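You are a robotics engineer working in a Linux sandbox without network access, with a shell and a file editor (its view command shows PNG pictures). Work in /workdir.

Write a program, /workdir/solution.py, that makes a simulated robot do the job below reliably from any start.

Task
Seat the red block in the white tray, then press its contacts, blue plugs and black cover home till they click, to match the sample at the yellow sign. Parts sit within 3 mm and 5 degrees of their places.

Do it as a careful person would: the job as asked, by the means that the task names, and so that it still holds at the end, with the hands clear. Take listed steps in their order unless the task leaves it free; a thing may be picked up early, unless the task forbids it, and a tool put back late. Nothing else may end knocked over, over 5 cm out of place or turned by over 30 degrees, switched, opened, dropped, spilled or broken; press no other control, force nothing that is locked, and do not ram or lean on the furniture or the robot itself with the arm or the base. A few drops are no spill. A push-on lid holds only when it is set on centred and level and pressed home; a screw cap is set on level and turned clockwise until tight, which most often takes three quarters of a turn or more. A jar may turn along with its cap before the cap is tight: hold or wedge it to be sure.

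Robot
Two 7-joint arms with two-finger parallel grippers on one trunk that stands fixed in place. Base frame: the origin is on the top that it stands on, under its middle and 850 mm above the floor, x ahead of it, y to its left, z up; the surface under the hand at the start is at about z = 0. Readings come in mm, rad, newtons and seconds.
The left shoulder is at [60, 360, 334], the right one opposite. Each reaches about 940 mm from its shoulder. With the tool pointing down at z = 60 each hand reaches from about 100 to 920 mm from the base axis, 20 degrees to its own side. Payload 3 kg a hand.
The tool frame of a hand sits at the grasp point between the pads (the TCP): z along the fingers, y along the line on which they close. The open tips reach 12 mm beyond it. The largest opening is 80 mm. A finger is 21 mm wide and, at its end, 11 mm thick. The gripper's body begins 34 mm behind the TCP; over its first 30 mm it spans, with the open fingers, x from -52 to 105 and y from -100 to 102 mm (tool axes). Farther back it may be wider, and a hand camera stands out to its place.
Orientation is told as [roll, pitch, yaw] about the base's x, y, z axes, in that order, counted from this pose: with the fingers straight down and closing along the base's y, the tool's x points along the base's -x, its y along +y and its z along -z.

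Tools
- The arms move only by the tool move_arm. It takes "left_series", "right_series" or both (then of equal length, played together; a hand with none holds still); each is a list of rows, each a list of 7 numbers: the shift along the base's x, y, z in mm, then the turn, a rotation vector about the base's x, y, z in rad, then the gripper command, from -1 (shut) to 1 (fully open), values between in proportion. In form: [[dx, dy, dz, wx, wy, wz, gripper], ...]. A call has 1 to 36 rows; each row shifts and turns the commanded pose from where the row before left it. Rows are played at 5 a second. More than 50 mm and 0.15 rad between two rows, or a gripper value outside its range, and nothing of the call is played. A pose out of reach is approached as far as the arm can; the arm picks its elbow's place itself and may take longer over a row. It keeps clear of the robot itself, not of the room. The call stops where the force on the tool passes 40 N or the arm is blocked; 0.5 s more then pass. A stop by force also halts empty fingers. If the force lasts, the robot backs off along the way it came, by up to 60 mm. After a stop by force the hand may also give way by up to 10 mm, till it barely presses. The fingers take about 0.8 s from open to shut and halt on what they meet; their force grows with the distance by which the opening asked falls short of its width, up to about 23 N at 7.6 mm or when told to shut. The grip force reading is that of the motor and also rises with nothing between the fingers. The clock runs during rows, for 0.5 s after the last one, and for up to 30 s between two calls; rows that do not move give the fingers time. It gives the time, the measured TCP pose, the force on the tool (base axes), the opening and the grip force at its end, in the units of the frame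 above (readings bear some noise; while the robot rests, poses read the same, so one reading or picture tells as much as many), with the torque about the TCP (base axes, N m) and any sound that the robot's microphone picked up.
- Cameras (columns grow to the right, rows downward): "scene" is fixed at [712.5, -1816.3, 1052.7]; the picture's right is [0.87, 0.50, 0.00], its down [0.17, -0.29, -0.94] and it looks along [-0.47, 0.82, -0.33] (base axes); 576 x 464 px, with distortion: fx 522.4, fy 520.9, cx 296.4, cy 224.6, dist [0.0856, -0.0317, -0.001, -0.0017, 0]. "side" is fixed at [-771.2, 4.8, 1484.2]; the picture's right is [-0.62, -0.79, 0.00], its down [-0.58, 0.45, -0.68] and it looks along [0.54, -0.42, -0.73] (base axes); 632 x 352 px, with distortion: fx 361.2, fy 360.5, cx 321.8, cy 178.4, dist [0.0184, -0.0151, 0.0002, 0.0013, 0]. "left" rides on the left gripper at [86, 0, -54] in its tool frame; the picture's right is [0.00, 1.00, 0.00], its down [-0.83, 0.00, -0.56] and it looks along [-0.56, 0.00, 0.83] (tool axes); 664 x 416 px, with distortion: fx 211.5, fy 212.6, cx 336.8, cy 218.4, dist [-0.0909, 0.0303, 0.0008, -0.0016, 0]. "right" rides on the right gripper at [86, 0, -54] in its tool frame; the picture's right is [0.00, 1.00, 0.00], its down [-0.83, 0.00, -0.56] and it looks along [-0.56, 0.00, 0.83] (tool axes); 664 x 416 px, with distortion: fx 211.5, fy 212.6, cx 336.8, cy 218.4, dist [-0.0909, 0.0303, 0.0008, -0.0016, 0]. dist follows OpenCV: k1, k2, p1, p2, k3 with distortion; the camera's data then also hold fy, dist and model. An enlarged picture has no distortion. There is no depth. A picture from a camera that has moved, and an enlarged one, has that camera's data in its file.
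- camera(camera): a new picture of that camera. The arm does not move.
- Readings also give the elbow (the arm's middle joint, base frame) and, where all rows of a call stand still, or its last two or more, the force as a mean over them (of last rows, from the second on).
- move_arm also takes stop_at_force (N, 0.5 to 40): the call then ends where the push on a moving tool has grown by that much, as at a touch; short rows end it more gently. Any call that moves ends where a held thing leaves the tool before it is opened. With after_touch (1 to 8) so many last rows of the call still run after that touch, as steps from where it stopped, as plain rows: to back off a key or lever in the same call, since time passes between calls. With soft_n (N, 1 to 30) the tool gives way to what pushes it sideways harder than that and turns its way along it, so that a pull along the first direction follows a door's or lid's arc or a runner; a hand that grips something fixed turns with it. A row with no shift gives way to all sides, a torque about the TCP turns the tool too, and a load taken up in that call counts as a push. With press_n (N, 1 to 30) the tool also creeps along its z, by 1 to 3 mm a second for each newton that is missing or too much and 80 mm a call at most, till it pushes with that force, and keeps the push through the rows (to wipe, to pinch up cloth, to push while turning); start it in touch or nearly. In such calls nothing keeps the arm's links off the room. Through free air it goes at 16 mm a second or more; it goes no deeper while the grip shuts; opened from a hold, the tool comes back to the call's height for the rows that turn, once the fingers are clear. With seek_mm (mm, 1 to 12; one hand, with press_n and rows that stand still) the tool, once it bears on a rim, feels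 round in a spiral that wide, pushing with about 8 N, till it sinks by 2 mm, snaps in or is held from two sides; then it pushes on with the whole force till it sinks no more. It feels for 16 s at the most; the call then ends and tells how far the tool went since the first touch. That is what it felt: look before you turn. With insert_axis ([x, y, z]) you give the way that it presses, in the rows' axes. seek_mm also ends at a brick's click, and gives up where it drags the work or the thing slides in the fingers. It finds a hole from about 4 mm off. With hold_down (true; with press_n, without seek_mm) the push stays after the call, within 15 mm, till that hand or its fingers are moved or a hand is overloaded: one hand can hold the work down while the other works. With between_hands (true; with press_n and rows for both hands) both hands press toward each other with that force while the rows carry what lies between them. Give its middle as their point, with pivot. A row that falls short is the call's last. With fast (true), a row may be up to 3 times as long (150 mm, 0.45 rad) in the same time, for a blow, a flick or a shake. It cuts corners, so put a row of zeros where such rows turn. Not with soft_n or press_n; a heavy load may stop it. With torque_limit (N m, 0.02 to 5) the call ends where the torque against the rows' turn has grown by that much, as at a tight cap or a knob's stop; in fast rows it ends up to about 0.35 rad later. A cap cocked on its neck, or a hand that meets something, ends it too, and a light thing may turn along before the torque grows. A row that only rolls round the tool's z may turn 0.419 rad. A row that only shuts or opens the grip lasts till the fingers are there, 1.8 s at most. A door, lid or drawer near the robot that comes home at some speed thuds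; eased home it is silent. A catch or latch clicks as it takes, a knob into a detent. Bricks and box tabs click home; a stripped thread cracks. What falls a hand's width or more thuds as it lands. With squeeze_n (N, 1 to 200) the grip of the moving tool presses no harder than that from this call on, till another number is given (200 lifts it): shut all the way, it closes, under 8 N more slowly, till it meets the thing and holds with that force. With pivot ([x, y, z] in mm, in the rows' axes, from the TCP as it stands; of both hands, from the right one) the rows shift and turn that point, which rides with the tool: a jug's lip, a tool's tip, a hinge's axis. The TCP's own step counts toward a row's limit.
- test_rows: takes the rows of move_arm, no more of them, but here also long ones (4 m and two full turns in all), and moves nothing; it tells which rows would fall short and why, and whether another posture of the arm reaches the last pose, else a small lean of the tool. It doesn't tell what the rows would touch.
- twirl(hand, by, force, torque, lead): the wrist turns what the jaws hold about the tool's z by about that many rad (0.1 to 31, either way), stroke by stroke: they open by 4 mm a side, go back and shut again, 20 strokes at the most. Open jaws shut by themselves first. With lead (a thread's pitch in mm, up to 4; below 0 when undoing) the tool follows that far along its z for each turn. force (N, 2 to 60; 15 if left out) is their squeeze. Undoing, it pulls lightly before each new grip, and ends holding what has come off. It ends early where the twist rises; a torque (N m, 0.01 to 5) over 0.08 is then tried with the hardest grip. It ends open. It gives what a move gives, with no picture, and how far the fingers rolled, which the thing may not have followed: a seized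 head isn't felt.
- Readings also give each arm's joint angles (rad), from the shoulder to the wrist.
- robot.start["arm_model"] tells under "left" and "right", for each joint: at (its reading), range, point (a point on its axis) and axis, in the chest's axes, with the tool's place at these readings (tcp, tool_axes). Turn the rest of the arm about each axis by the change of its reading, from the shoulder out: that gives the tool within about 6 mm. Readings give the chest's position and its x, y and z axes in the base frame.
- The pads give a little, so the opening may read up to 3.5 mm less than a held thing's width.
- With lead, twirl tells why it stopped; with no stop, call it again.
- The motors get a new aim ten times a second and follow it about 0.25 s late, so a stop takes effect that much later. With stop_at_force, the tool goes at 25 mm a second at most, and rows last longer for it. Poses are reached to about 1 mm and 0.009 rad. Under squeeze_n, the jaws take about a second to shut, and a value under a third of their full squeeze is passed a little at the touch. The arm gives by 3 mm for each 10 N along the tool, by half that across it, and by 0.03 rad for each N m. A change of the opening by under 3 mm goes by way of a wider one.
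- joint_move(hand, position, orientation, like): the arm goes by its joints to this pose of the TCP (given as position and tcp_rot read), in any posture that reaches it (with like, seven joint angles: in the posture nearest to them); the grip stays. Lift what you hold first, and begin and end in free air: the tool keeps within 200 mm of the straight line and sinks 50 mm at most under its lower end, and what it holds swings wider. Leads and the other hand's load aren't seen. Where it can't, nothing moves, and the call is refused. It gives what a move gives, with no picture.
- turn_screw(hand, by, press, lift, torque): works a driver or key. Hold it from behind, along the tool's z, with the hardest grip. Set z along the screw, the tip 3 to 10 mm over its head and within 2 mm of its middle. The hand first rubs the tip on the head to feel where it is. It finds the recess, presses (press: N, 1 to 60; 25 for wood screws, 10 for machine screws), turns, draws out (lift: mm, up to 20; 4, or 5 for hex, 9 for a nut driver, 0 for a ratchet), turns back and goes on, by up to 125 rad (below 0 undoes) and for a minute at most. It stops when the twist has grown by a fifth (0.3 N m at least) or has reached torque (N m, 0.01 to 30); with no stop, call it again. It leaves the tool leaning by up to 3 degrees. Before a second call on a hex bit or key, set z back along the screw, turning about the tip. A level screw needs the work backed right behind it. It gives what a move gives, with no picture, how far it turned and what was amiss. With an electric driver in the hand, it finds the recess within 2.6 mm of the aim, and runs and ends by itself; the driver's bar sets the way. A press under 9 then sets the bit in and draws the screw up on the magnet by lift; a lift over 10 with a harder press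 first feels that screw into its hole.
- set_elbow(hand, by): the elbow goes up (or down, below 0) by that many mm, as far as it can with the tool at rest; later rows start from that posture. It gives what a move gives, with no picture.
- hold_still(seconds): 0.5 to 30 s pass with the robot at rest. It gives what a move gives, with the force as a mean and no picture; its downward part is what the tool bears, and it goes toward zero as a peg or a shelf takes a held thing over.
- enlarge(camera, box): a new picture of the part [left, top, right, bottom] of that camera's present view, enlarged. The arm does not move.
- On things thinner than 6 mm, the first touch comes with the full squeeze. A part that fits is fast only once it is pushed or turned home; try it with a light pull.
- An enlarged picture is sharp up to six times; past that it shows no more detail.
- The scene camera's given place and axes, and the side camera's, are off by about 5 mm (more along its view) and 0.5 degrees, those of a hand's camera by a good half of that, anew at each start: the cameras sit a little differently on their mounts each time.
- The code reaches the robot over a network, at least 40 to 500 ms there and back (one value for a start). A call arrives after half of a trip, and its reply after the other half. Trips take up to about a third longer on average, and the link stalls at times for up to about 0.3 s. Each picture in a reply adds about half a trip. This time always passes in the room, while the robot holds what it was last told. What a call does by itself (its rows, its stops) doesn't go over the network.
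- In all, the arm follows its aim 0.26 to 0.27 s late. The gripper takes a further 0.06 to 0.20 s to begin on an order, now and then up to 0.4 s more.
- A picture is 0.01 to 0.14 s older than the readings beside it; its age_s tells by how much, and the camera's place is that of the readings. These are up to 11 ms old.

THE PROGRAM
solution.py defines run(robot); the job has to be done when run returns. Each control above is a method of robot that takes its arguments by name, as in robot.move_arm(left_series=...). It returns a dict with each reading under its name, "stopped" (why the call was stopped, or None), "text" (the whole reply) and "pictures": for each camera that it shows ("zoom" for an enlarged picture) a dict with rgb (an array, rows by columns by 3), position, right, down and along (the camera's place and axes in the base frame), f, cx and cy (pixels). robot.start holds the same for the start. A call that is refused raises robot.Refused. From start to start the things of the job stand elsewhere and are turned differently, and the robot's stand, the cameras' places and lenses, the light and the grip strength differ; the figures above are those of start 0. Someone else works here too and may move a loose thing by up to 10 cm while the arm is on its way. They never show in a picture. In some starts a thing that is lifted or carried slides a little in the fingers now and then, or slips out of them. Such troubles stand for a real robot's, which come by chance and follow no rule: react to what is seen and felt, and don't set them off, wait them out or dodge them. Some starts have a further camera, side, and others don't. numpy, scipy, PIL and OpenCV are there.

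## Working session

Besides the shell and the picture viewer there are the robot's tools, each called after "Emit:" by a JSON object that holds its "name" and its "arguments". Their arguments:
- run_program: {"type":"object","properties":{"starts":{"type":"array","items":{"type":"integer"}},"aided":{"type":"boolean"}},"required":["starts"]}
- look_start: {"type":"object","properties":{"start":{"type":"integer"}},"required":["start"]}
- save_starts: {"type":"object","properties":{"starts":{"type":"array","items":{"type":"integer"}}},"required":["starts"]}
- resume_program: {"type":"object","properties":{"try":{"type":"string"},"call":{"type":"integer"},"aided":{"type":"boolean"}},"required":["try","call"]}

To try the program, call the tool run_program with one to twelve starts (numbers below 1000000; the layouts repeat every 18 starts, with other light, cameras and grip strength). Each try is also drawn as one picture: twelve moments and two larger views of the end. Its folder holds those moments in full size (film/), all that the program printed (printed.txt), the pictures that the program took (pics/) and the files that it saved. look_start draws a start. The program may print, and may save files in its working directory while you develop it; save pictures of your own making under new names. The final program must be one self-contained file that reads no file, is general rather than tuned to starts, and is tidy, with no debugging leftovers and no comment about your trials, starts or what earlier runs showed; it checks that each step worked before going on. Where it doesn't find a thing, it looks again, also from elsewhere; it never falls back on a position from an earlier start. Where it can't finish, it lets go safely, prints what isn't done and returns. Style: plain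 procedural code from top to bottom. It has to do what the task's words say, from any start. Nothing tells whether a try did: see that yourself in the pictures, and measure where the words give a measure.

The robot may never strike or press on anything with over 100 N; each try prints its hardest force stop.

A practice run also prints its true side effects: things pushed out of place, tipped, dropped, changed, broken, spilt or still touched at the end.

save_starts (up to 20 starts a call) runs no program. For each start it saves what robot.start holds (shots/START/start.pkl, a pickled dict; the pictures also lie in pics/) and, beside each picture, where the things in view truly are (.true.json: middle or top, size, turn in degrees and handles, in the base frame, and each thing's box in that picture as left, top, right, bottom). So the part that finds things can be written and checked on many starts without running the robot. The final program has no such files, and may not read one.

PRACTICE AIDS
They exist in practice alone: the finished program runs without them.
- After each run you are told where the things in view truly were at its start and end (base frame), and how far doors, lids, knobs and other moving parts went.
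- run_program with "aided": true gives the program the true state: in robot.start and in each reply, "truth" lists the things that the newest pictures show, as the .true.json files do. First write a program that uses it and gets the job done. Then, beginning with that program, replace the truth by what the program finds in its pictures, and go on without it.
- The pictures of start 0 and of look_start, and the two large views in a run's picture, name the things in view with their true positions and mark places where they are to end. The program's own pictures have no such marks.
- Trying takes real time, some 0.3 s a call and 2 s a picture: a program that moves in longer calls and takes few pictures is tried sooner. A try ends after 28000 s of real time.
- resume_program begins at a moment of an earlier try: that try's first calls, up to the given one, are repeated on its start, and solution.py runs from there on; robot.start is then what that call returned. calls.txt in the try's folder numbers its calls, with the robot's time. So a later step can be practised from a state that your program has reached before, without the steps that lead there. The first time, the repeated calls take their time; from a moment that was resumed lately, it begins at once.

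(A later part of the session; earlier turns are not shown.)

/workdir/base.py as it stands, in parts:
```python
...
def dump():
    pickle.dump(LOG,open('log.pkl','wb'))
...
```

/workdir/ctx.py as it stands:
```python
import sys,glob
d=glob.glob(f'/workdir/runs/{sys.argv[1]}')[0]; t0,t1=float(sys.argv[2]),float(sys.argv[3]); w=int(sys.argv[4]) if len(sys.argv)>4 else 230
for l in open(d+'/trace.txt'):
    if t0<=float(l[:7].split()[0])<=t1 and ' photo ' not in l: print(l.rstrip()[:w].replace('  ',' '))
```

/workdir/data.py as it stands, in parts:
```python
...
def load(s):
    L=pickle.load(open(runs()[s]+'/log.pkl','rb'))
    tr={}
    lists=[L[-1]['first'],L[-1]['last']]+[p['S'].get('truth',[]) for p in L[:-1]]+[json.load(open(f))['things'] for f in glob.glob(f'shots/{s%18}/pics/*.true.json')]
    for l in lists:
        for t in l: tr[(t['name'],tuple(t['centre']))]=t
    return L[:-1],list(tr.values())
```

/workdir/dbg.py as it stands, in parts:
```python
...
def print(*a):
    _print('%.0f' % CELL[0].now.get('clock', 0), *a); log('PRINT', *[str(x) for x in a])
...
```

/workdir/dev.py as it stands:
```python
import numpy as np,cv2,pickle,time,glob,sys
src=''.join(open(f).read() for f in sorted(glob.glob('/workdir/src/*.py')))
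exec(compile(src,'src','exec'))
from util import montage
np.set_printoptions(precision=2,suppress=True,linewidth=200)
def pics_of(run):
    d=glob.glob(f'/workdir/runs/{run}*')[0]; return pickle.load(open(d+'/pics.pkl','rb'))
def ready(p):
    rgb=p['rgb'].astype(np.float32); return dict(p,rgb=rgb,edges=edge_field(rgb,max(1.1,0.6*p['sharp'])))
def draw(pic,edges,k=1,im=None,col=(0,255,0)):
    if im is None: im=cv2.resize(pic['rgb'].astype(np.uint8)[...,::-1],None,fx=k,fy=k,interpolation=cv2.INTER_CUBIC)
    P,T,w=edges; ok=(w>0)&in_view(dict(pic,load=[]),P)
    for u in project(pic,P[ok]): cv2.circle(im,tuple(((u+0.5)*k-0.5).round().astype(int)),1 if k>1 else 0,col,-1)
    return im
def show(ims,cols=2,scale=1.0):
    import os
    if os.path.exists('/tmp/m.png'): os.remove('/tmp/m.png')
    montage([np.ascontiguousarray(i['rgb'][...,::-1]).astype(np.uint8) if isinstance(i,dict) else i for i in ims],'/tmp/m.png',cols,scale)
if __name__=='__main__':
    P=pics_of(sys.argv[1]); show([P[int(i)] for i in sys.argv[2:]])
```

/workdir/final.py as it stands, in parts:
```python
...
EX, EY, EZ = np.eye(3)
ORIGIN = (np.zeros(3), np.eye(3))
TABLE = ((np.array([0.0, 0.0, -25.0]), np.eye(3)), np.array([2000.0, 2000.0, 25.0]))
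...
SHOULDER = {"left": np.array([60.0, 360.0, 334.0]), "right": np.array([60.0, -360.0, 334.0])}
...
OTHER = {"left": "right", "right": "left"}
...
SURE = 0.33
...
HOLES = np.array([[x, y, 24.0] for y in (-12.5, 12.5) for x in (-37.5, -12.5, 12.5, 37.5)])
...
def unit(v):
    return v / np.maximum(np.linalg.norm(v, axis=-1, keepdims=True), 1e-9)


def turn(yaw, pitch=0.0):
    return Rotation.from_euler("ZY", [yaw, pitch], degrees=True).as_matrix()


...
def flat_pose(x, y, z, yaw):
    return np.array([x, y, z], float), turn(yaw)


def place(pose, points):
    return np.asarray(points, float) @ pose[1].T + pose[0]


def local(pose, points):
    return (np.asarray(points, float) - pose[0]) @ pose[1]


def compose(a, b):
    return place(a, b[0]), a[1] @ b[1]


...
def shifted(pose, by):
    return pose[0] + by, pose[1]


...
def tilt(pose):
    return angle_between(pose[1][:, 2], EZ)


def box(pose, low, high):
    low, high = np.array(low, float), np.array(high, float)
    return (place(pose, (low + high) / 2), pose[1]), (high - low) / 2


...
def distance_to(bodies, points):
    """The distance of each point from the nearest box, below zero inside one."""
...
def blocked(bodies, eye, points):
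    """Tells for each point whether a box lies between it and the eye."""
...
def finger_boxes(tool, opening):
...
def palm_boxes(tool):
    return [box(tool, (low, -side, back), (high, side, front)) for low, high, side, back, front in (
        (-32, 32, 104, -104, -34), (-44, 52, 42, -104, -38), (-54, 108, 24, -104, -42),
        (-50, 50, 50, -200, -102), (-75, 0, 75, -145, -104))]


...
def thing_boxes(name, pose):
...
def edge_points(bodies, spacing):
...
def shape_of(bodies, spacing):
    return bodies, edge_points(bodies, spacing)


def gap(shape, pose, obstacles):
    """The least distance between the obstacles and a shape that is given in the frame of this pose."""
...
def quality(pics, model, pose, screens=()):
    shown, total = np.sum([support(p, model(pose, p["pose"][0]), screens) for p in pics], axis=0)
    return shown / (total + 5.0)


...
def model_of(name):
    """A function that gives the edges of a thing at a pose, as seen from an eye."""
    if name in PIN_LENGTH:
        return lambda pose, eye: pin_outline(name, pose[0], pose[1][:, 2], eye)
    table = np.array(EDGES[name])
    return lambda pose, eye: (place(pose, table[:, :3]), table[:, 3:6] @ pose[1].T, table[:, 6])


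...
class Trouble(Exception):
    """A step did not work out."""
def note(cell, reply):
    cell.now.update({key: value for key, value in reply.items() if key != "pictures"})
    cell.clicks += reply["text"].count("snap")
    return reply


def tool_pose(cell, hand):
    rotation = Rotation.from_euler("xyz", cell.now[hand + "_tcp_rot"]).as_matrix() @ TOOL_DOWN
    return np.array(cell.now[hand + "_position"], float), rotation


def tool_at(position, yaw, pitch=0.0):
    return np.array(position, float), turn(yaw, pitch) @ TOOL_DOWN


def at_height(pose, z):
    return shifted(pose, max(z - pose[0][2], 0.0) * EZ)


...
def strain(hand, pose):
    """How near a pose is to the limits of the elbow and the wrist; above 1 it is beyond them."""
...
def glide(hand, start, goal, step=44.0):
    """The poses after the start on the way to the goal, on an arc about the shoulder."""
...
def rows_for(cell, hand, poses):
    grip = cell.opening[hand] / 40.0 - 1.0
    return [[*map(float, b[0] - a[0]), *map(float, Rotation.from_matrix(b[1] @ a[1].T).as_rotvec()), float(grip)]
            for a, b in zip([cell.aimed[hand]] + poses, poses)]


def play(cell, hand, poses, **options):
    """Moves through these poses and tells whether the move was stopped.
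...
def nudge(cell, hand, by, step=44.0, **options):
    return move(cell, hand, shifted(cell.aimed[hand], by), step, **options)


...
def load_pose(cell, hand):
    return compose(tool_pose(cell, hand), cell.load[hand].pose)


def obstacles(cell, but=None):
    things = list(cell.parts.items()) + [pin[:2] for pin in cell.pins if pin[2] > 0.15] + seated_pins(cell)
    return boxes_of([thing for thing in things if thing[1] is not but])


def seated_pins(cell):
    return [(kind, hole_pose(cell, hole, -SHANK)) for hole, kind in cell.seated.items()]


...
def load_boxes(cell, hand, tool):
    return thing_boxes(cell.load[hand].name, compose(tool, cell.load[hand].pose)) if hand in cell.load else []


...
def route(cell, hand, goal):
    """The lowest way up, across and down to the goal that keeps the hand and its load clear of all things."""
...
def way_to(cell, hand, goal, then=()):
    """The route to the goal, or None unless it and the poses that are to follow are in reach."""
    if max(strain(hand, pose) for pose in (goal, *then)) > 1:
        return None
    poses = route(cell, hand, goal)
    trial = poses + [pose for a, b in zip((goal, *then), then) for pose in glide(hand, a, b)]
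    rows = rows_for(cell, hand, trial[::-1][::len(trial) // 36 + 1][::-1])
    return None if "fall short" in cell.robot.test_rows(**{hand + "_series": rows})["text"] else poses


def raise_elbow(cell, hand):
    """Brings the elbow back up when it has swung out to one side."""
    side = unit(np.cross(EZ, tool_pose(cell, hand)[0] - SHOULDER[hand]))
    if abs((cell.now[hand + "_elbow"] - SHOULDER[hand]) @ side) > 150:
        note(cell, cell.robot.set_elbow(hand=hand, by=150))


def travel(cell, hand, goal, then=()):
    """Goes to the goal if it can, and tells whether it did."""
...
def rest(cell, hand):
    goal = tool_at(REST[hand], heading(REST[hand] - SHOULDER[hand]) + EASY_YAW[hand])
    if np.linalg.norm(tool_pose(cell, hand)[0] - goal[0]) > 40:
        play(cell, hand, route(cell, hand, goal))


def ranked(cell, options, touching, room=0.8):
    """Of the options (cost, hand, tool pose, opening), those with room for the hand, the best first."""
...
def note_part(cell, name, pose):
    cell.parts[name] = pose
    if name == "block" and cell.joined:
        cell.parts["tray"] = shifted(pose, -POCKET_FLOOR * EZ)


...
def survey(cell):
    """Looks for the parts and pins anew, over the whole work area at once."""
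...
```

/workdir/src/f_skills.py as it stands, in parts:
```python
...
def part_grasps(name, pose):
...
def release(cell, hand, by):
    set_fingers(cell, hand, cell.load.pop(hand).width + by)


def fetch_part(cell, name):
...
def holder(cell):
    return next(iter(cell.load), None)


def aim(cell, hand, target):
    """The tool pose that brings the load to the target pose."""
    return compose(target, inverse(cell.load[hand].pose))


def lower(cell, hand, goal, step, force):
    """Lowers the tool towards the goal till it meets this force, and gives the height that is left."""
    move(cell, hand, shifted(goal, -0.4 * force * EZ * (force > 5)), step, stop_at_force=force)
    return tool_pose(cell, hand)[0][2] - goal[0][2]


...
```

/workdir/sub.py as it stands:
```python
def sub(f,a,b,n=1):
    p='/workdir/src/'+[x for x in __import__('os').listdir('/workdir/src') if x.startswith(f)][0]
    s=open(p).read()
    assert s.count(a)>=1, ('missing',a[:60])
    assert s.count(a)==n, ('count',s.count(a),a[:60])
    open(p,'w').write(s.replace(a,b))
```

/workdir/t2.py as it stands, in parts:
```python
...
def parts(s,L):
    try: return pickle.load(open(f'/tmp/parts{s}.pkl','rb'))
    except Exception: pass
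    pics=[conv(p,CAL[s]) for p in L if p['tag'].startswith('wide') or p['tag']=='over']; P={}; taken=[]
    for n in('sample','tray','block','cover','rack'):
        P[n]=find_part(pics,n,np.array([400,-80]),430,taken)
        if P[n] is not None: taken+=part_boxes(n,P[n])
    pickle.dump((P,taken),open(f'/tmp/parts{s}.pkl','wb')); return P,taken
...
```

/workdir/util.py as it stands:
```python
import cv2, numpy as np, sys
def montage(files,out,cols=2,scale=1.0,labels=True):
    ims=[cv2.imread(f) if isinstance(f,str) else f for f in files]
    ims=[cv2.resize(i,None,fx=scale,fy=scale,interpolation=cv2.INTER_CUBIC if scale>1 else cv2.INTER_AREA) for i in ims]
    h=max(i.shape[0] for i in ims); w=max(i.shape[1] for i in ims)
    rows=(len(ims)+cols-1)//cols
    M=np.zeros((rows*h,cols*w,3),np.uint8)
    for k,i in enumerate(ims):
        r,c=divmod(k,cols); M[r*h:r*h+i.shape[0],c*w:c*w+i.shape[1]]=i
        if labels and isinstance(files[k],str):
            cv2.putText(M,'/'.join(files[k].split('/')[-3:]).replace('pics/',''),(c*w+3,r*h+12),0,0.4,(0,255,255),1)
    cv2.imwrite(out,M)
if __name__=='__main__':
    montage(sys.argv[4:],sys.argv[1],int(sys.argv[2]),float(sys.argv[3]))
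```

View /tmp/m.png

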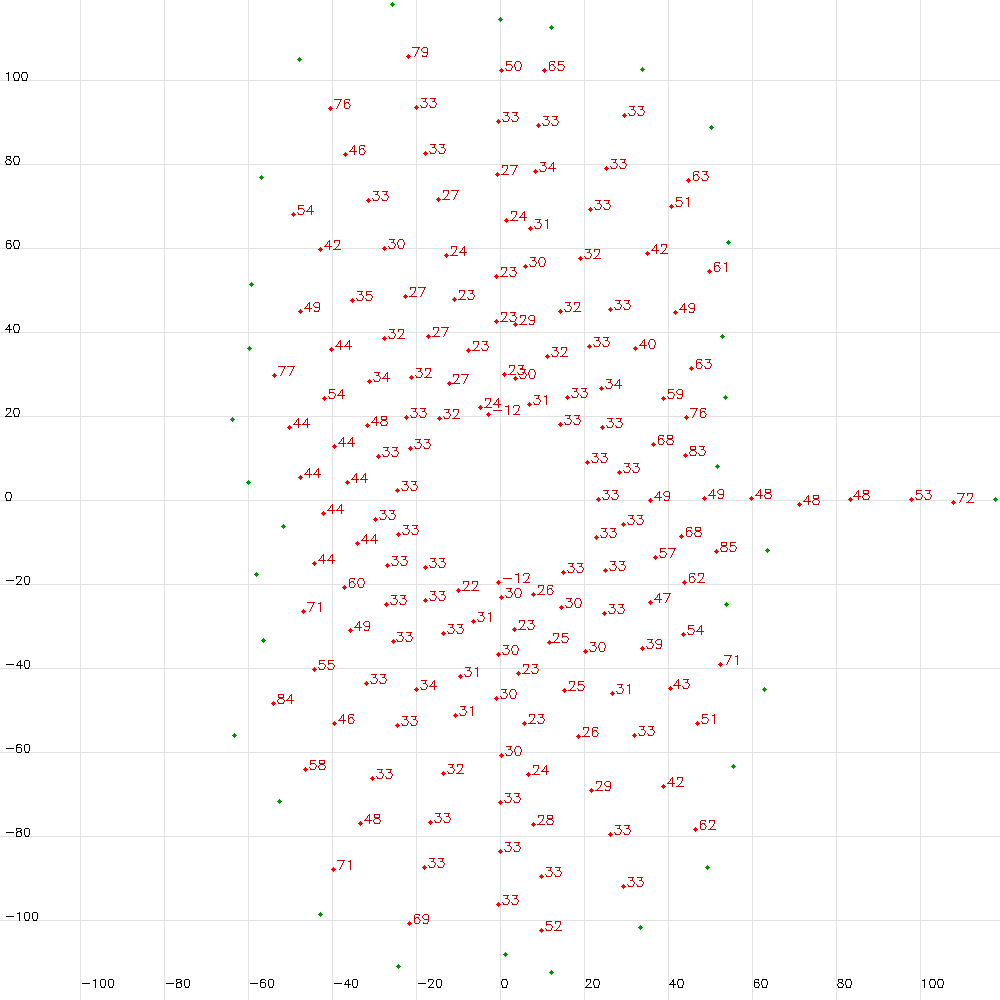

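```bash
cd /workdir && cat > t21.py <<'E'
from dev import *
import json
R=np.array(json.load(open('runs/018_start8/probe.json')))
split=np.flatnonzero((R[:,2]>5))[1]
R17=np.median(np.array([json.load(open(f)) for f in sorted(glob.glob('runs/017_*/probe.json'))]),0)
for name,D in (('right',np.r_[R[:split,:4],R17[:,:4]]),('left',R[split:,:4])):
    D=D[(D[:,3]>0)&(D[:,2]<-15)]
    for s in (1,-1):
        m=(s*D[:,1]>22)&(np.abs(D[:,2]+33.3)>1.2)&(np.hypot(D[:,0],D[:,1])>56)&((np.abs(D[:,0])>33)|(D[:,2]>-32))
        P=D[m,:3]
        r=least_squares(lambda x:np.r_[np.linalg.norm(P-x[:3],axis=1)-x[3],x[0]/1],[0,55*s,-78,54],loss='soft_l1')
        print(name,s,len(P),r.x,np.abs(r.fun).max())
# margin of the model against all the contacts
D=np.r_[R[:,:4],R17[:,:4]]; D=D[D[:,2]<-15]
B=[box(ORIGIN,(lo,-s,b),(hi,s,f)) for lo,hi,s,b,f in ((-32,32,104,-104,-33),(-53,0,19,-104,-43),(0,110,17,-104,-47))]
C=np.array([[0,52,-78,56],[0,-52,-78,56],[0,0,-100,55.]])
out=[]
for x,y,z,s in D:
    ray=np.array([x,y,z])+np.arange(0,130,2.)[:,None]*unit(np.array([x,y,0]))
    g=min(distance_to(B,ray).min(),(np.linalg.norm(ray[:,None]-C[:,:3],axis=-1)-C[:,3]).min())
    out.append(g)
out=np.array(out); c=D[:,3]>0
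print('contact gaps',np.percentile(out[c],[0,10,50,90,100]),'free',np.percentile(out[~c],[0,10,50]))
print(np.c_[D,out][c&(out>0.8)])
E
python3 t21.py
cat > x5.py <<'E'


def run(robot):
    import json
    cell = SimpleNamespace(robot=robot, now={}, aimed={}, opening={hand: 22.0 for hand in SHOULDER}, load={}, clicks=0, parts={}, pins=[], seated={})
    note(cell, robot.start)
    for hand in SHOULDER: cell.aimed[hand] = tool_pose(cell, hand)
    res = []
    for h, s in (('right', 1), ('left', -1)):
        rest(cell, OTHER[h])
        play(cell, h, glide(h, cell.aimed[h], tool_at([300, 0, 160], 100 * s)))
        note(cell, robot.set_elbow(hand=h, by=150))
        for x, y in ((150, -70 * s), (150, 0), (170, 0), (200, 0), (150, 80 * s), (180, 80 * s)) if h == 'right' else ((150, 0), (150, -70)):
            for yaw in range(0, 360, 30):
                for pitch in (-30, -15, 0, 15, 30):
                    goal = tool_at([x, y, 35], yaw, pitch)
                    if strain(h, goal) > 1: continue
                    up = at_height(goal, 110)
                    trial = glide(h, cell.aimed[h], up) + glide(h, up, goal)
                    t = robot.test_rows(**{h + '_series': rows_for(cell, h, trial)})['text']
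                    res.append([h, x, y, yaw, pitch, len(trial), t])
        json.dump(res, open('reach.json', 'w'))
E
cat final.py x5.py > solution.py
```

```text
right 1 15 [  0.04  52.52 -80.25  57.69] 0.8412518780110432
right -1 9 [ -0.01 -53.14 -83.79  54.12] 0.24740889813410405
left 1 6 [  0.03  52.49 -84.68  55.1 ] 0.1596930519340063
left -1 9 [ -0.25 -54.7  -77.78  54.68] 0.5329153168288201
contact gaps [-8.4  -7.27 -1.55 -0.45  3.41] free [-8.92  0.39  6.53]
[[-21.78 105.58 -79.76   1.     1.58]
 [-36.85  82.18 -46.42   1.     1.15]
 [-40.3   93.32 -76.53   1.     1.74]
 [-53.72  29.58 -77.02   1.     2.21]
 [ -9.8  -21.44 -22.67   1.     3.41]]
```

Emit:
{"name": "run_program", "arguments": {"starts": [8], "aided": true}}

```text
start 8: the program ran to its end; ended at 76 s after 400 calls; force stops 0; side effects: none; picture: runs/019_start8/film.png
truly, at the start (base frame, mm): white tray middle [499.0, 71.0, 12.0], turned 135.0 degrees; red block middle [594.0, -57.0, 12.0], turned -81.0 degrees; silver contact middle [539.0, -159.0, 21.0], turned 14.0 degrees; gold contact middle [330.0, -106.0, 21.0], turned 122.0 degrees; silver contact middle [463.0, -120.0, 21.0], turned -15.0 degrees; blue plug middle [386.0, 120.0, 19.0], turned -151.0 degrees; blue plug middle [324.0, -16.0, 19.0], turned -74.0 degrees; silver contact middle [449.0, 22.0, 21.0], turned 10.0 degrees; silver contact middle [548.0, -118.0, 21.0], turned -48.0 degrees; gold contact middle [355.0, 100.0, 21.0], turned -110.0 degrees; black cover middle [350.0, 222.0, 10.0], turned 123.0 degrees; hopper lid middle [574.0, -434.0, 140.0], turned to -0.0 degrees (shut 0.0, open 112.0); backlight button middle [688.0, -420.0, 34.0], slid to -0.0 (shut 0.0, open 4.0);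 contact rack middle [392.0, 11.0, 10.0], turned 135.0 degrees
truly, at the end (base frame, mm): white tray middle [499.0, 71.0, 12.0], turned 135.0 degrees; red block middle [594.0, -57.0, 12.0], turned -81.0 degrees; silver contact middle [539.0, -159.0, 21.0], turned 14.0 degrees; gold contact middle [330.0, -106.0, 21.0], turned 122.0 degrees; silver contact middle [463.0, -120.0, 21.0], turned -15.0 degrees; blue plug middle [386.0, 120.0, 19.0], turned -151.0 degrees; blue plug middle [324.0, -16.0, 19.0], turned -74.0 degrees; silver contact middle [449.0, 22.0, 21.0], turned 10.0 degrees; silver contact middle [548.0, -118.0, 21.0], turned -48.0 degrees; gold contact middle [355.0, 100.0, 21.0], turned -110.0 degrees; black cover middle [350.0, 222.0, 10.0], turned 123.0 degrees; contact rack middle [392.0, 11.0, 10.0], turned 135.0 degrees; hopper lid middle [574.0, -434.0, 140.0], turned to -0.0 degrees (shut 0.0, open 112.0); pressed parts dish middle [18.0, 230.0, 4.0], turned 135.0 degrees
truly, parts that move: hopper lid turns from 0 (shut) to 112 (open) degrees: -0 at the start, -0 to -0 on the way, -0 at the end; backlight button slides from 0 (shut) to 4 (open) mm: -0 at the start, -0 to -0 on the way, -0 at the end
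```

```bash
cd /workdir && cat > t22.py <<'E'
from dev import *
import json,collections,re
R=json.load(open('runs/019_start8/reach.json'))
c=collections.Counter(re.sub(r'[-\d.]+','#',r[6]) for r in R)
for t,n in c.most_common(8): print(n,t[:330])
T=collections.defaultdict(dict)
for h,x,y,yaw,p,n,t in R: T[h,x,y][yaw,p]='X' if 'fall short' in t else '.'
for k,d in T.items():
    print(k,' '.join('%d:'%yaw+''.join(d.get((yaw,p),' ') for p in (-30,-15,0,15,30)) for yaw in range(0,360,30)))
E
python3 t22.py
```

```text
362 every row is in reach
8 right hand would fall short: row # (row #: the arm would meet the robot's body; short by # mm and # rad; no clear posture reaches the last pose from here; it does with the tool turned by [#, #, #] rad about the base axes)
6 left hand would fall short: row # (row #: the arm would meet the robot's body; short by # mm and # rad; no clear posture reaches the last pose from here; it does with the tool turned by [#, #, #] rad about the base axes)
4 right hand would fall short: row # (row #: the arm would meet the other arm; short by # mm and # rad; another posture of the arm reaches the last pose)
2 right hand would fall short: row #, # (row #: joint # at its end (# is at the shoulder); short by # mm and # rad; another posture of the arm reaches the last pose)
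2 left hand would fall short: row #, # (row #: the arm would meet the robot's body; short by # mm and # rad; no clear posture reaches the last pose from here; it does with the tool turned by [#, #, #] rad about the base axes)
1 right hand would fall short: row # (row #: joint #, #, # at its end (# is at the shoulder); short by # mm and # rad; another posture of the arm reaches the last pose)
1 right hand would fall short: row #, # (row #: the arm would meet the robot's body; short by # mm and # rad; no clear posture reaches the last pose from here; it does with the tool turned by [#, #, #] rad about the base axes)
('right', 150, -70) 0:..... 30:XX... 60:  ... 90:  ... 120:..... 150:..... 180:..... 210:..... 240:...   270: ..   300:      330:  .  
('right', 150, 0) 0:XX... 30:..... 60:X.... 90:..... 120:....X 150:..... 180:....X 210:..... 240:....X 270:...XX 300:      330:  .  
('right', 170, 0) 0:X.... 30:..... 60:..... 90:..... 120:..... 150:..... 180:..... 210:..... 240:..... 270: ...  300:      330:  .  
('right', 200, 0) 0:..... 30:..... 60:..... 90:..... 120:..... 150:..... 180:..... 210:..... 240:..... 270:      300:      330: X.. 
('right', 150, 80) 0:X.... 30:X.... 60:..... 90:....X 120:....X 150:..... 180:..... 210:..... 240:..... 270:X...X 300:      330:  .  
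('right', 180, 80) 0:X.... 30:..... 60:..... 90:..... 120:....X 150:..... 180:..... 210:..... 240:..... 270:..... 300:      330:  .  
('left', 150, 0) 0:XX... 30:  .   60:      90:...XX 120:....X 150:..... 180:....X 210:..... 240:....X 270:..... 300:X.... 330:.....
('left', 150, -70) 0:X.... 30:  .   60:      90:....X 120:..... 150:..... 180:..... 210:..... 240:....X 270:..... 300:..... 330:X....
```

```bash
cd /workdir && cat > x6.py <<'E'


def run(robot):
    cell = SimpleNamespace(robot=robot, now={}, aimed={}, opening={hand: 22.0 for hand in SHOULDER}, load={}, clicks=0, parts={}, pins=[], seated={})
    note(cell, robot.start)
    print({k: v for k, v in cell.now.items() if 'elbow' in k or 'joint' in k or 'position' in k or 'chest' in k})
    for hand in SHOULDER: cell.aimed[hand] = tool_pose(cell, hand)
    h = 'left'
    def test(name, *ps):
        tr = [p for a, b in zip((cell.aimed[h],) + ps, ps) for p in glide(h, a, b)]
        print(name, len(tr), robot.test_rows(**{h + '_series': rows_for(cell, h, tr)})['text'][:260])
    test('stay', cell.aimed[h])
    test('up', at_height(cell.aimed[h], 170))
    for yaw in (-135, -90):
        test('direct', tool_at([149, -69, 140], yaw), tool_at([149, -69, 63], yaw), tool_at([149, -69, 34], yaw))
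    test('out', tool_at([300, -69, 140], -135))
    test('out+back', tool_at([300, -69, 140], -135), tool_at([149, -69, 110], -135), tool_at([149, -69, 34], -135))
E
cat final.py x6.py > solution.py
```

```text
(no output)
```

Emit:
{"name": "resume_program", "arguments": {"try": "016_start4", "call": 121, "aided": true}}

```text
start 4: the program ran to its end; ended at 176 s after 6 calls; force stops 0; side effects: none; picture: runs/020_start4/film.png
truly, at the start (base frame, mm): white tray middle [350.0, -232.0, 12.0], turned 167.0 degrees; red block middle [346.0, -447.0, 12.0], turned 77.0 degrees; silver contact middle [250.0, -343.0, 21.0], turned -62.0 degrees; gold contact middle [149.0, -70.0, 21.0], turned 9.0 degrees; silver contact middle [394.0, -351.0, 21.0], turned -26.0 degrees; blue plug middle [194.0, -92.0, 19.0], turned 66.0 degrees; blue plug middle [170.0, -12.0, 19.0], turned -164.0 degrees; silver contact middle [176.0, -261.0, 21.0], turned 126.0 degrees; silver contact middle [183.0, -163.0, 6.0], turned -94.0 degrees; gold contact middle [267.0, -115.0, 21.0], turned 86.0 degrees; black cover middle [362.0, -63.0, 10.0], turned 27.0 degrees; backlight button middle [140.0, -683.0, 34.0], slid to -0.0 (shut 0.0, open 4.0)
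truly, at the end (base frame, mm): white tray middle [350.0, -232.0, 12.0], turned 167.0 degrees; red block middle [350.0, -232.0, 27.0], turned 167.0 degrees; silver contact middle [250.0, -343.0, 21.0], turned -62.0 degrees; gold contact middle [149.0, -70.0, 21.0], turned 9.0 degrees; silver contact middle [394.0, -351.0, 21.0], turned -26.0 degrees; blue plug middle [194.0, -92.0, 19.0], turned 66.0 degrees; blue plug middle [170.0, -12.0, 19.0], turned -164.0 degrees; silver contact middle [390.0, -228.0, 44.0], turned 142.0 degrees; silver contact middle [183.0, -163.0, 6.0], turned -94.0 degrees; gold contact middle [267.0, -115.0, 21.0], turned 86.0 degrees; black cover middle [362.0, -63.0, 10.0], turned 27.0 degrees; contact rack middle [235.0, -170.0, 10.0], turned 90.0 degrees; pressed parts dish middle [125.0, 250.0, 4.0], turned 90.0 degrees; hopper lid middle [49.0, -613.0, 140.0], turned to -0.0 degrees (shut 0.0, open 112.0); backlight button middle [140.0, -683.0, 34.0], slid to -0.0 (shut 0.0, open 4.0)
truly, parts that move: backlight button slides from 0 (shut) to 4 (open) mm: -0 at the start, -0 to -0 on the way, -0 at the end; hand press lever turns from 0 (shut) to 72 (open) degrees: -0 at the start, -0 to -0 on the way, -0 at the end; hopper lid turns from 0 (shut) to 112 (open) degrees: -0 at the start, -0 to -0 on the way, -0 at the end
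{'left_position': [111.5, -21.8, 140.4], 'left_joint angles': [1.623, -0.091, -0.195, 2.779, -0.052, 0.447, -0.878], 'left_elbow': [72.2, 305.8, 655.8], 'right_position': [350.7, -580.8, 399.7], 'right_joint angles': [-1.061, -0.656, 0.337, 2.477, 0.211, 1.295, -0.986], 'right_elbow': [17.3, -231.1, 630.0], 'chest position': [-0.3, -0.0, 334.0], 'chest axes': [[1.0, 0.0, 0.0], [0.0, 1.0, 0.0], [0.0, 0.0, 1.0]]}
stay 1 every row is in reach
up 1 every row is in reach
direct 5 every row is in reach
direct 9 every row is in reach
out 5 every row is in reach
out+back 11 every row is in reach
```

```bash
cd /workdir && grep -H " feel" runs/016_*/trace.txt | cut -c6-200; grep -H "held" runs/016_*/trace.txt | cut -c6-100 | head -40 | awk '{printf "%s | ", $0} NR%2==0{print ""}' | sed 's/trace.txt//g'; for s in 0 2 3 5 7 8 9 10 15; do echo -n "$s: "; grep -c "== press_pin" runs/016_start$s/trace.txt; done | tr '\n' ' '; cat sub.py; python3 ctx.py 016_start4 158 170 220
```

```text
016_start10/trace.txt:  99.4  feel ['the right tool went since the first touch: [-0.4, -1.0, -7.7]', 'stopped in row 2 (right hand): it sank and bears again, or is held from two sides; the comman
016_start11/trace.txt: 366.6  feel ['the right tool went since the first touch: [-0.3, 0.3, -4.8]', 'heard: snap', 'stopped in row 2 (right hand): it sank and bears again, or is held from two sid
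016_start15/trace.txt:  94.3  feel ['the right tool went since the first touch: [-0.9, -0.3, -7.6]', 'stopped in row 2 (right hand): it sank and bears again, or is held from two sides; the comman
016_start15/trace.txt: 202.5  feel ['the right tool went since the first touch: [-0.3, -1.8, -14.0]', 'heard: snap', 'stopped in row 2 (right hand): it sank and bears again, or is held from two s
016_start15/trace.txt: 313.0  feel ['the left tool went since the first touch: [-1.7, 0.5, -15.0]', 'heard: snap', 'stopped in row 2 (left hand): it sank and bears again, or is held from two side
016_start2/trace.txt: 309.2  feel ['the right tool went since the first touch: [-0.7, -0.8, -14.0]', 'heard: snap', 'stopped in row 2 (right hand): it sank and bears again, or is held from two si
016_start3/trace.txt: 269.7  feel ['the right tool went since the first touch: [0.0, -0.2, -5.3]', 'heard: snap', 'stopped in row 2 (right hand): it sank and bears again, or is held from two side
016_start4/trace.txt: 110.2  feel ['the right tool went since the first touch: [0.0, 0.1, -7.1]', 'stopped in row 2 (right hand): it sank and bears again, or is held from two sides; the commanded
016_start4/trace.txt: 168.8  feel ['the left tool went since the first touch: [-0.6, 1.1, -13.4]', 'heard: snap', 'stopped in row 2 (left hand): it sank and bears again, or is held from two sides
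016_start4/trace.txt: 523.7  feel ['the right tool went since the first touch: [0.0, 0.0, -5.7]', 'heard: snap', 'stopped in row 2 (right hand): it sank and bears again, or is held from two sides
016_start5/trace.txt: 114.0  feel ['the right tool went since the first touch: [-1.5, -2.5, -0.1]']
016_start5/trace.txt: 201.2  feel ['the right tool went since the first touch: [-0.7, -0.5, 0.0]']
016_start5/trace.txt: 311.4  feel ['the right tool went since the first touch: [-0.3, -0.7, -13.6]', 'heard: snap', 'stopped in row 2 (right hand): it sank and bears again, or is held from two si
016_start6/trace.txt:  94.9  feel ['the right tool went since the first touch: [-0.3, -0.3, -7.8]', 'stopped in row 2 (right hand): it sank and bears again, or is held from two sides; the command
016_start7/trace.txt: 203.1  feel ['the right tool went since the first touch: [-0.3, -1.6, -15.0]', 'heard: snap', 'stopped in row 2 (right hand): it sank and bears again, or is held from two si
016_start7/trace.txt: 267.3  feel ['the right tool went since the first touch: [0.6, -1.8, -2.7]', 'stopped in row 2 (right hand): it sank and bears again, or is held from two sides; the commande
016_start8/trace.txt: 101.9  feel ['the right tool went since the first touch: [-0.2, -0.7, -7.7]', 'stopped in row 2 (right hand): it sank and bears again, or is held from two sides; the command
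016_start9/trace.txt: 123.3  feel ['the right tool went since the first touch: [-0.9, -0.4, 0.1]', 'stopped in row 2 (right hand): it sank and bears again, or is held from two sides; the commande
016_start9/trace.txt: 215.2  feel ['the right tool went since the first touch: [0.0, -2.0, -6.5]', 'heard: snap', 'stopped in row 2 (right hand): it sank and bears again, or is held from two side
016_start0/:  85.8  held <0.6 -0.5 22.2|180.0 -0.3 0.1> | 016_start0/: 375.9  held <36.6 0.5 28.7|-179.8 15.2 -0.1> | 
016_start10/:  91.4  held <1.1 0.3 21.8|0.0 -0.1 -0.1> | 016_start10/:  99.4   play r 2  <484.7 21.6 36.8|-143.4 0.3 -0.3> err [-0.3 -1.2 -7.9] | 
016_start10/:  99.4  feel ['the right tool went since the first touch: [-0.4, -1.0, -7 | 016_start10/: 344.7  held <-0.9 0.2 16.2|0.1 -0.1 0.1> | 
016_start11/: 104.5  held <-11.9 -0.1 23.2|179.9 0.1 0.1> | 016_start11/: 366.6   play r 2  <459.5 37.0 58.3|115.8 0.4 0.3> err [ -0.6  -0.2 -13.1 | 
016_start11/: 366.6  feel ['the right tool went since the first touch: [-0.3, 0.3, -4. | 016_start15/:  86.9  held <23.5 -0.2 22.0|-179.8 0.1 0.2> | 
016_start15/:  94.3   play r 2  <473.9 36.4 37.1|-40.5 0.1 -0.3> err [-1.  -0.2 -7.7]  | 016_start15/:  94.3  feel ['the right tool went since the first touch: [-0.9, -0.3, -7 | 
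016_start15/: 202.5   play r 2  <457.4 33.4 56.8|49.3 -0.3 0.4> err [ -0.2  -2.  -14.6 | 016_start15/: 202.5  feel ['the right tool went since the first touch: [-0.3, -1.8, -1 | 
016_start15/: 313.0   play l 2  <418.7 67.6 56.2|-40.2 0.6 -0.3> err [ -1.7   0.3 -15. | 016_start15/: 313.0  feel ['the left tool went since the first touch: [-1.7, 0.5, -15. | 
016_start15/: 392.0  held <12.9 0.2 16.0|-179.7 0.0 -0.0> | 016_start2/: 106.5  held <-1.6 -0.3 22.5|179.8 -0.2 0.0> | 
016_start2/: 309.2   play r 2  <453.2 62.3 57.0|36.8 -0.1 -0.2> err [ -0.9  -0.8 -14.6 | 016_start2/: 309.2  feel ['the right tool went since the first touch: [-0.7, -0.8, -14 | 
016_start3/: 104.3  held <-13.0 0.6 22.3|0.2 0.5 0.1> | 016_start3/: 269.7   play r 2  <430.0 61.4 55.8|96.2 -0.2 -0.1> err [  0.4   0.1 -13.3 | 
016_start3/: 269.7  feel ['the right tool went since the first touch: [0.0, -0.2, -5.3 | 016_start4/: 103.1  held <0.7 -0.8 22.5|0.1 -0.1 -0.5> | 
016_start4/: 110.2   play r 2  <349.8 -232.7 37.7|167.3 -0.2 -0.1> err [ 0.1  0.2 -7.5 | 016_start4/: 110.2  feel ['the right tool went since the first touch: [0.0, 0.1, -7.1] | 
016_start4/: 168.8   play l 2  <389.9 -227.9 58.2|-117.8 -12.2 0.3> err [ -0.5   1.1 - | 016_start4/: 168.8  feel ['the left tool went since the first touch: [-0.6, 1.1, -13.4 | 
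016_start4/: 523.7   play r 2  <336.1 -242.0 55.5|32.0 0.1 0.1> err [  0.    0.4 -12.8 | 016_start4/: 523.7  feel ['the right tool went since the first touch: [0.0, 0.0, -5.7] | 
016_start5/:  92.4  held <-1.0 0.5 22.1|-0.5 -0.4 0.0> | 016_start5/: 179.2  held <0.7 0.5 22.0|-0.0 -0.4 -0.4> | 
016_start5/: 311.4   play r 2  <462.4 43.3 57.6|41.4 0.3 -0.2> err [ -0.6  -0.8 -14.3] | 016_start5/: 311.4  feel ['the right tool went since the first touch: [-0.3, -0.7, -13 | 
016_start5/: 477.0  held <-42.7 -0.3 16.9|-179.8 0.9 -0.5> | 016_start6/:  88.5  held <-0.2 -0.0 23.2|179.9 -0.3 0.0> | 
016_start6/:  94.9   play r 2  <434.2 26.9 38.0|-46.4 -0.1 -0.1> err [-0.6 -0.1 -7.9]  | 016_start6/:  94.9  feel ['the right tool went since the first touch: [-0.3, -0.3, -7. | 
016_start7/: 102.8  held <-2.2 -0.0 20.9|-0.2 0.4 0.2> | 016_start7/: 203.1   play r 2  <528.5 -6.1 57.6|122.4 0.2 0.2> err [ -0.2  -1.7 -15.1] | 
0: 0 2: 0 3: 0 5: 0 7: 1 8: 1 9: 0 10: 1 15: 0 def sub(f,a,b,n=1):
    p='/workdir/src/'+[x for x in __import__('os').listdir('/workdir/src') if x.startswith(f)][0]
    s=open(p).read()
    assert s.count(a)>=1, ('missing',a[:60])
    assert s.count(a)==n, ('count',s.count(a),a[:60])
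    open(p,'w').write(s.replace(a,b))
 158.5  play l 1 <176.5 -260.4 35.1|-135.0 -12.1 0.0> err [-0.3 0.1 0.2] F [-0.1 0.1 1.3] w 6.30 e79 [186. 119. 518.]
 158.5 closed <7.9 0.0 34.4|0.0 12.1 -0.0> 6.30
 161.2  play l 9 <391.2 -229.8 114.2|-117.7 -12.1 0.0> err [ 0.5 -0.7 0.3] F [ 0.1 -1.5 -0.4] w 6.60 e61 [234. 174. 536.]
 161.2 base pic27 <351.4 -232.9 14.7|167.5 -0.0 -0.0> 0.85
 163.3  play l 5 4.0 <390.2 -229.7 79.9|-117.7 -12.0 0.0> err [-0.2 -0.5 -0.1] F [-0.1 -0.7 -0.3] w 6.60 e62 [243. 160. 521.]
 163.3 lower -0.10
 165.4  play l 8 7.0 <390.4 -229.0 71.8|-117.7 -12.0 0.0> err [-0.  0.2 7.6] F [0.6 1.3 1.6] w 6.60 e61 [242. 160. 516.] ['stopped in row 8 (left hand): the force on the tool changed by as much']
 165.4 lower 4.80
 168.8  play l 2 <389.9 -227.9 58.2|-117.8 -12.2 0.3> err [ -0.5  1.1 -13.6] F [-0.7 0.7 1.9] w 6.60 e62 [246. 154. 508.] ['the left tool went since the first touch: [-0.6, 1.1, -13.4]', 'heard: snap', 'stopped in r
 168.8 feel ['the left tool went since the first touch: [-0.6, 1.1, -13.4]', 'heard: snap', 'stopped in row 2 (left hand): it sank and bears again, or is held from two sides; the commanded pose is now the measured one']
 169.8  play l 1 <389.9 -227.9 58.0|-117.8 -12.2 0.3> err [ 0.  0. -0.2] F [ 0. -0.2 0.6] w 12.60 e62 [246. 154. 508.]
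```

```bash
cd /workdir && cp -r src src_v2 && cat > e4.py <<'E'
from sub import sub
sub('a','''HOVER_HEIGHT = 62.0
''','''PALM_BALLS = np.array([[0, 53, -80.0], [0, -53, -80.0], [0, 0, -105.0]])
BALL_RADIUS = 57.5
HOVER_HEIGHT = 62.0
''')
sub('a','''        (-32, 32, 104, -104, -34), (-44, 52, 42, -104, -38), (-54, 108, 24, -104, -42),
        (-50, 50, 50, -200, -102), (-75, 0, 75, -145, -104))]''','''        (-32, 32, 104, -104, -33), (-53, 110, 19, -104, -43), (-50, 50, 50, -200, -102), (-75, 0, 75, -145, -104))]''')
sub('a','''def shape_of(bodies, spacing):
    return bodies, edge_points(bodies, spacing)
''','''def shape_of(bodies, spacing, balls=PALM_BALLS[:0]):
    """Boxes and balls, ready for measuring gaps: the boxes, and points with their radii."""
    points = edge_points(bodies, spacing)
    return bodies, np.vstack([points, balls]), np.r_[np.zeros(len(points)), np.full(len(balls), BALL_RADIUS)]
''')
sub('a','''    bodies, points = shape[0], place(pose, shape[1])
    low, high = points.min(0) - 40, points.max(0) + 40
''','''    bodies, points, radii = shape[0], place(pose, shape[1]), shape[2]
    low, high = (points - radii[:, None]).min(0) - 40, (points + radii[:, None]).max(0) + 40
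''')
sub('a','min(40.0, distance_to(near, points).min(),','min(40.0, (distance_to(near, points) - radii).min(),')
sub('d','''def obstacles(cell, but=None):
    things = list(cell.parts.items()) + [pin[:2] for pin in cell.pins if pin[2] > 0.15] + seated_pins(cell)''','''def obstacles(cell, but=None, least=0.15):
    things = list(cell.parts.items()) + [pin[:2] for pin in cell.pins if pin[2] > least] + seated_pins(cell)''')
sub('d','for pose, half in load], 12.0)','for pose, half in load], 12.0, PALM_BALLS)')
sub('d','''def raise_elbow(cell, hand):
    """Brings the elbow back up when it has swung out to one side."""
    side = unit(np.cross(EZ, tool_pose(cell, hand)[0] - SHOULDER[hand]))
    if abs((cell.now[hand + "_elbow"] - SHOULDER[hand]) @ side) > 150:''','''def raise_elbow(cell, hand, allowed):
    """Brings the elbow back up when it has swung out to one side by more than is allowed."""
    side = unit(np.cross(EZ, place(tool_pose(cell, hand), -210 * EZ) - SHOULDER[hand]))
    if abs((cell.now[hand + "_elbow"] - SHOULDER[hand]) @ side) > allowed:''')
sub('d','''    raise_elbow(cell, hand)
''','''    raise_elbow(cell, hand, 120)
''')
sub('d','''def rest(cell, hand):
    goal''','''def rest(cell, hand):
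    """Takes the hand out of the way in short legs, so that the elbow never swings out towards the room."""
    goal''')
sub('d','''        play(cell, hand, route(cell, hand, goal))
''','''        poses = route(cell, hand, goal)
        for first in range(0, len(poses), 5):
            raise_elbow(cell, hand, 50)
            if play(cell, hand, poses[first:first + 5]):
                raise Trouble("the arm was stopped on its way")
''')
sub('d','''    queue, fingers, palm = [], {}, shape_of(palm_boxes(ORIGIN), 8.0)
''','''    queue, fingers, palm = [], {}, shape_of(palm_boxes(ORIGIN), 8.0, PALM_BALLS)
    sure, possible = obstacles(cell, touching, SURE) + [TABLE], obstacles(cell, touching)
''')
sub('d','''            tips, body = gap(fingers[opening], pose, obstacles(cell, touching)), gap(palm, pose, obstacles(cell) + [TABLE])
            if tips > room and body > 1.5 and place(pose, fingers[opening][1])[:, 2].min() > 0.5:
                heapq.heappush(queue, (cost + 0.6 * max(0, 8 - tips) + 0.3 * max(0, 14 - body), index, True))
''','''            if gap(palm, pose, sure) > 1.5 and gap(fingers[opening], pose, sure) > room:
                tips, body = gap(fingers[opening], pose, possible), gap(palm, pose, possible)
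                heapq.heappush(queue, (cost + 0.6 * max(0, 8 - tips) + 0.3 * max(0, 12 - body) + 4 * (min(tips, body) < room), index, True))
''')
sub('e','''def close_views(cell, hand, spot):''','''def in_sight(cell, hand, tool, points):
    """Tells for each point whether the camera would see it, past the fingers and their load, with the tool at this pose."""
    eye = compose(tool, cell.mount[hand])
    x, y, z = local(eye, points).T
    screens = finger_boxes(tool, max(cell.opening[hand], cell.now[hand + "_width"])) + load_boxes(cell, hand, tool)
    return (abs(x) < z) & (-0.8 * z < y) & (y < 0.5 * z) & ~blocked([(pose, half + 5) for pose, half in screens], eye[0], points)


def close_views(cell, hand, spot):''')
sub('e','''        x, y, z = local(compose(pose, cell.mount[hand]), spot)
        fingers = [(body[0], body[1] + 6) for body in finger_boxes(pose, cell.opening[hand])]
        if abs(x) < z and -0.6 * z < y < 0.4 * z and not blocked(parts + fingers, eye, spot):
''','''        if in_sight(cell, hand, pose, spot + 20 * np.array([EX, EY, -EX, -EY])).all() and not blocked(parts, eye, spot):
''')
sub('f','''    shares, lifts = ((0, 0.5, 1), (0, 4)) if tilt(pose) > 4 or pose[0][2] > 4 else ((0,), (0,))
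    for share, lift, yaw, x, pitch, opening in itertools.product(
            shares, lifts, (0, 180), (0, -12, 12, -24, 24, -33, 33, -42, 42), (0, -15, 15, 28), (68, 58)):''','''    shares = (0, 0.5, 1) if tilt(pose) > 4 else (0,)
    for share, lift, yaw, x, pitch, opening in itertools.product(
            shares, (0, 4.5), (0, 180), (0, -12, 12, -24, 24, -33, 33, -42, 42), (0, -15, 15, -28, 28), (68, 58)):''')
sub('f','''    if quality([pic], model, pose, screens) < 0.4:
        survey(cell)
        raise Trouble("the tray is no longer where it was")
    note_part(cell, name, pose)
''','''    if quality([pic], model, pose, screens) > 0.4:
        note_part(cell, name, pose)
    elif not cell.base_doubted:
        cell.base_doubted = True
        survey(cell)
        raise Trouble("the tray is no longer where it was")
    cell.base_doubted = False
''')
sub('f','''        back = unit(tool[1][:, 0] * [-1, -1, 0])
        asides = [turn(angle) @ back * (45 + abs(angle) / 4) for angle in (0, 60, -60, 100, -100)]
        if any(travel(cell, hand, shifted(tool, aside + 60 * EZ), [shifted(tool, 40 * EZ), tool]) for aside in asides):
''','''        looks = [shifted(tool, turn(angle) @ [aside, 0, 60]) for aside in (30, 55, 80, 105) for angle in range(0, 360, 30)]
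        looks.sort(key=lambda pose: -min(0.8, in_sight(cell, hand, pose, outline).mean()) + 0.2 * strain(hand, pose) ** 4
                   + np.linalg.norm(pose[0] - tool[0]) / 1000)
        if any(travel(cell, hand, pose, [shifted(tool, 40 * EZ), tool]) for pose in looks[:12]):
''')
sub('f','''    name = cell.load[hand].name
    options''','''    outline = model_of(base)(cell.parts[base], None)[0]
    options''')
sub('f','''    if lower(cell, hand, aim(cell, hand, seat), 2.0, 7.0) > 3.5:
''','''    if all(lower(cell, hand, aim(cell, hand, seat), 2.0, force) > 3.5 for force in (7.0, 9.0)):
''')
sub('f','np.abs(place(found, HOLES) - place(seat, HOLES)).max() > 2.5:','np.abs(place(found, HOLES) - place(seat, HOLES))[:, 2].max() > 2.5:')
sub('f','''    hand = holder(cell) or fetch_part(cell, "block")
''','''    hand = holder(cell) or fetch_part(cell, "block")
    cell.vacated = cell.load[hand].home
''')
sub('f','''def line_up_pin(cell, hand, hole):''','''def clear_cover(cell):
    """Moves the cover to the place that the block has left, if the seated pins would be in the way of taking it."""
    later = SimpleNamespace(**dict(vars(cell), seated=dict(enumerate(cell.pattern))))
    if not holder(cell):
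        pose = cell.parts.get("cover")
        if pose is None or any(ranked(SimpleNamespace(**dict(vars(later), pins=[])), [
                (cost, hand, tool, opening) for cost, tool, opening in part_grasps("cover", pose) if cost < 5 for hand in SHOULDER], pose)):
            return
    hand = holder(cell) or fetch_part(cell, "cover")
    cover, options = shape_of(thing_boxes("cover", ORIGIN), 6.0), []
    for x, y, yaw in itertools.product((0, -15, 15), (0, -15, 15), range(0, 360, 15)):
        goal = flat_pose(*cell.vacated[:2] + [x, y], 0, yaw)
        room = gap(cover, goal, obstacles(cell))
        if room > 5:
            options.append((np.hypot(x, y) / 10 + max(0, 25 - room) / 4, hand, aim(cell, hand, goal), 68))
    found = any(travel(cell, hand, shifted(tool, 45 * EZ), [tool]) for _, tool, _ in ranked(later, options, None))
    cell.parts["cover"] = set_down(cell, hand) if found else put_down(cell, hand)


def line_up_pin(cell, hand, hole):''')
sub('f','''def put_down(cell, hand):
    """Sets the load down gently where it was taken from, or else where the hand is."""''','''def set_down(cell, hand):
    """Lowers the load till it touches, lets it go and gives its pose."""
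    nudge(cell, hand, -(load_pose(cell, hand)[0][2] + 2) * EZ, 3.0, stop_at_force=3.5)
    pose = load_pose(cell, hand)
    release(cell, hand, 12.0)
    return pose


def put_down(cell, hand):
    """Sets the load down where it was taken from, or else where the hand is."""''')
sub('f','''    nudge(cell, hand, -(load_pose(cell, hand)[0][2] + 2) * EZ, 3.0, stop_at_force=3.5)
    cell.lost = load_pose(cell, hand)[0]
    release(cell, hand, 12.0)


# ----''','''    cell.lost = set_down(cell, hand)[0]


# ----''')
sub('f','''    cell.parts["cover"] = set_down(cell, hand) if found else put_down(cell, hand)
''','''    if found:
        cell.parts["cover"] = set_down(cell, hand)
    else:
        put_down(cell, hand)
''')
E
python3 e4.py && grep -n "def run" -A22 src/f_skills.py | head -3
```

```text
434:def run(robot):
435-    cell = SimpleNamespace(
436-        robot=robot, now={}, aimed={}, opening={hand: 80.0 for hand in SHOULDER}, hand="right", load={}, clicks=0,
```

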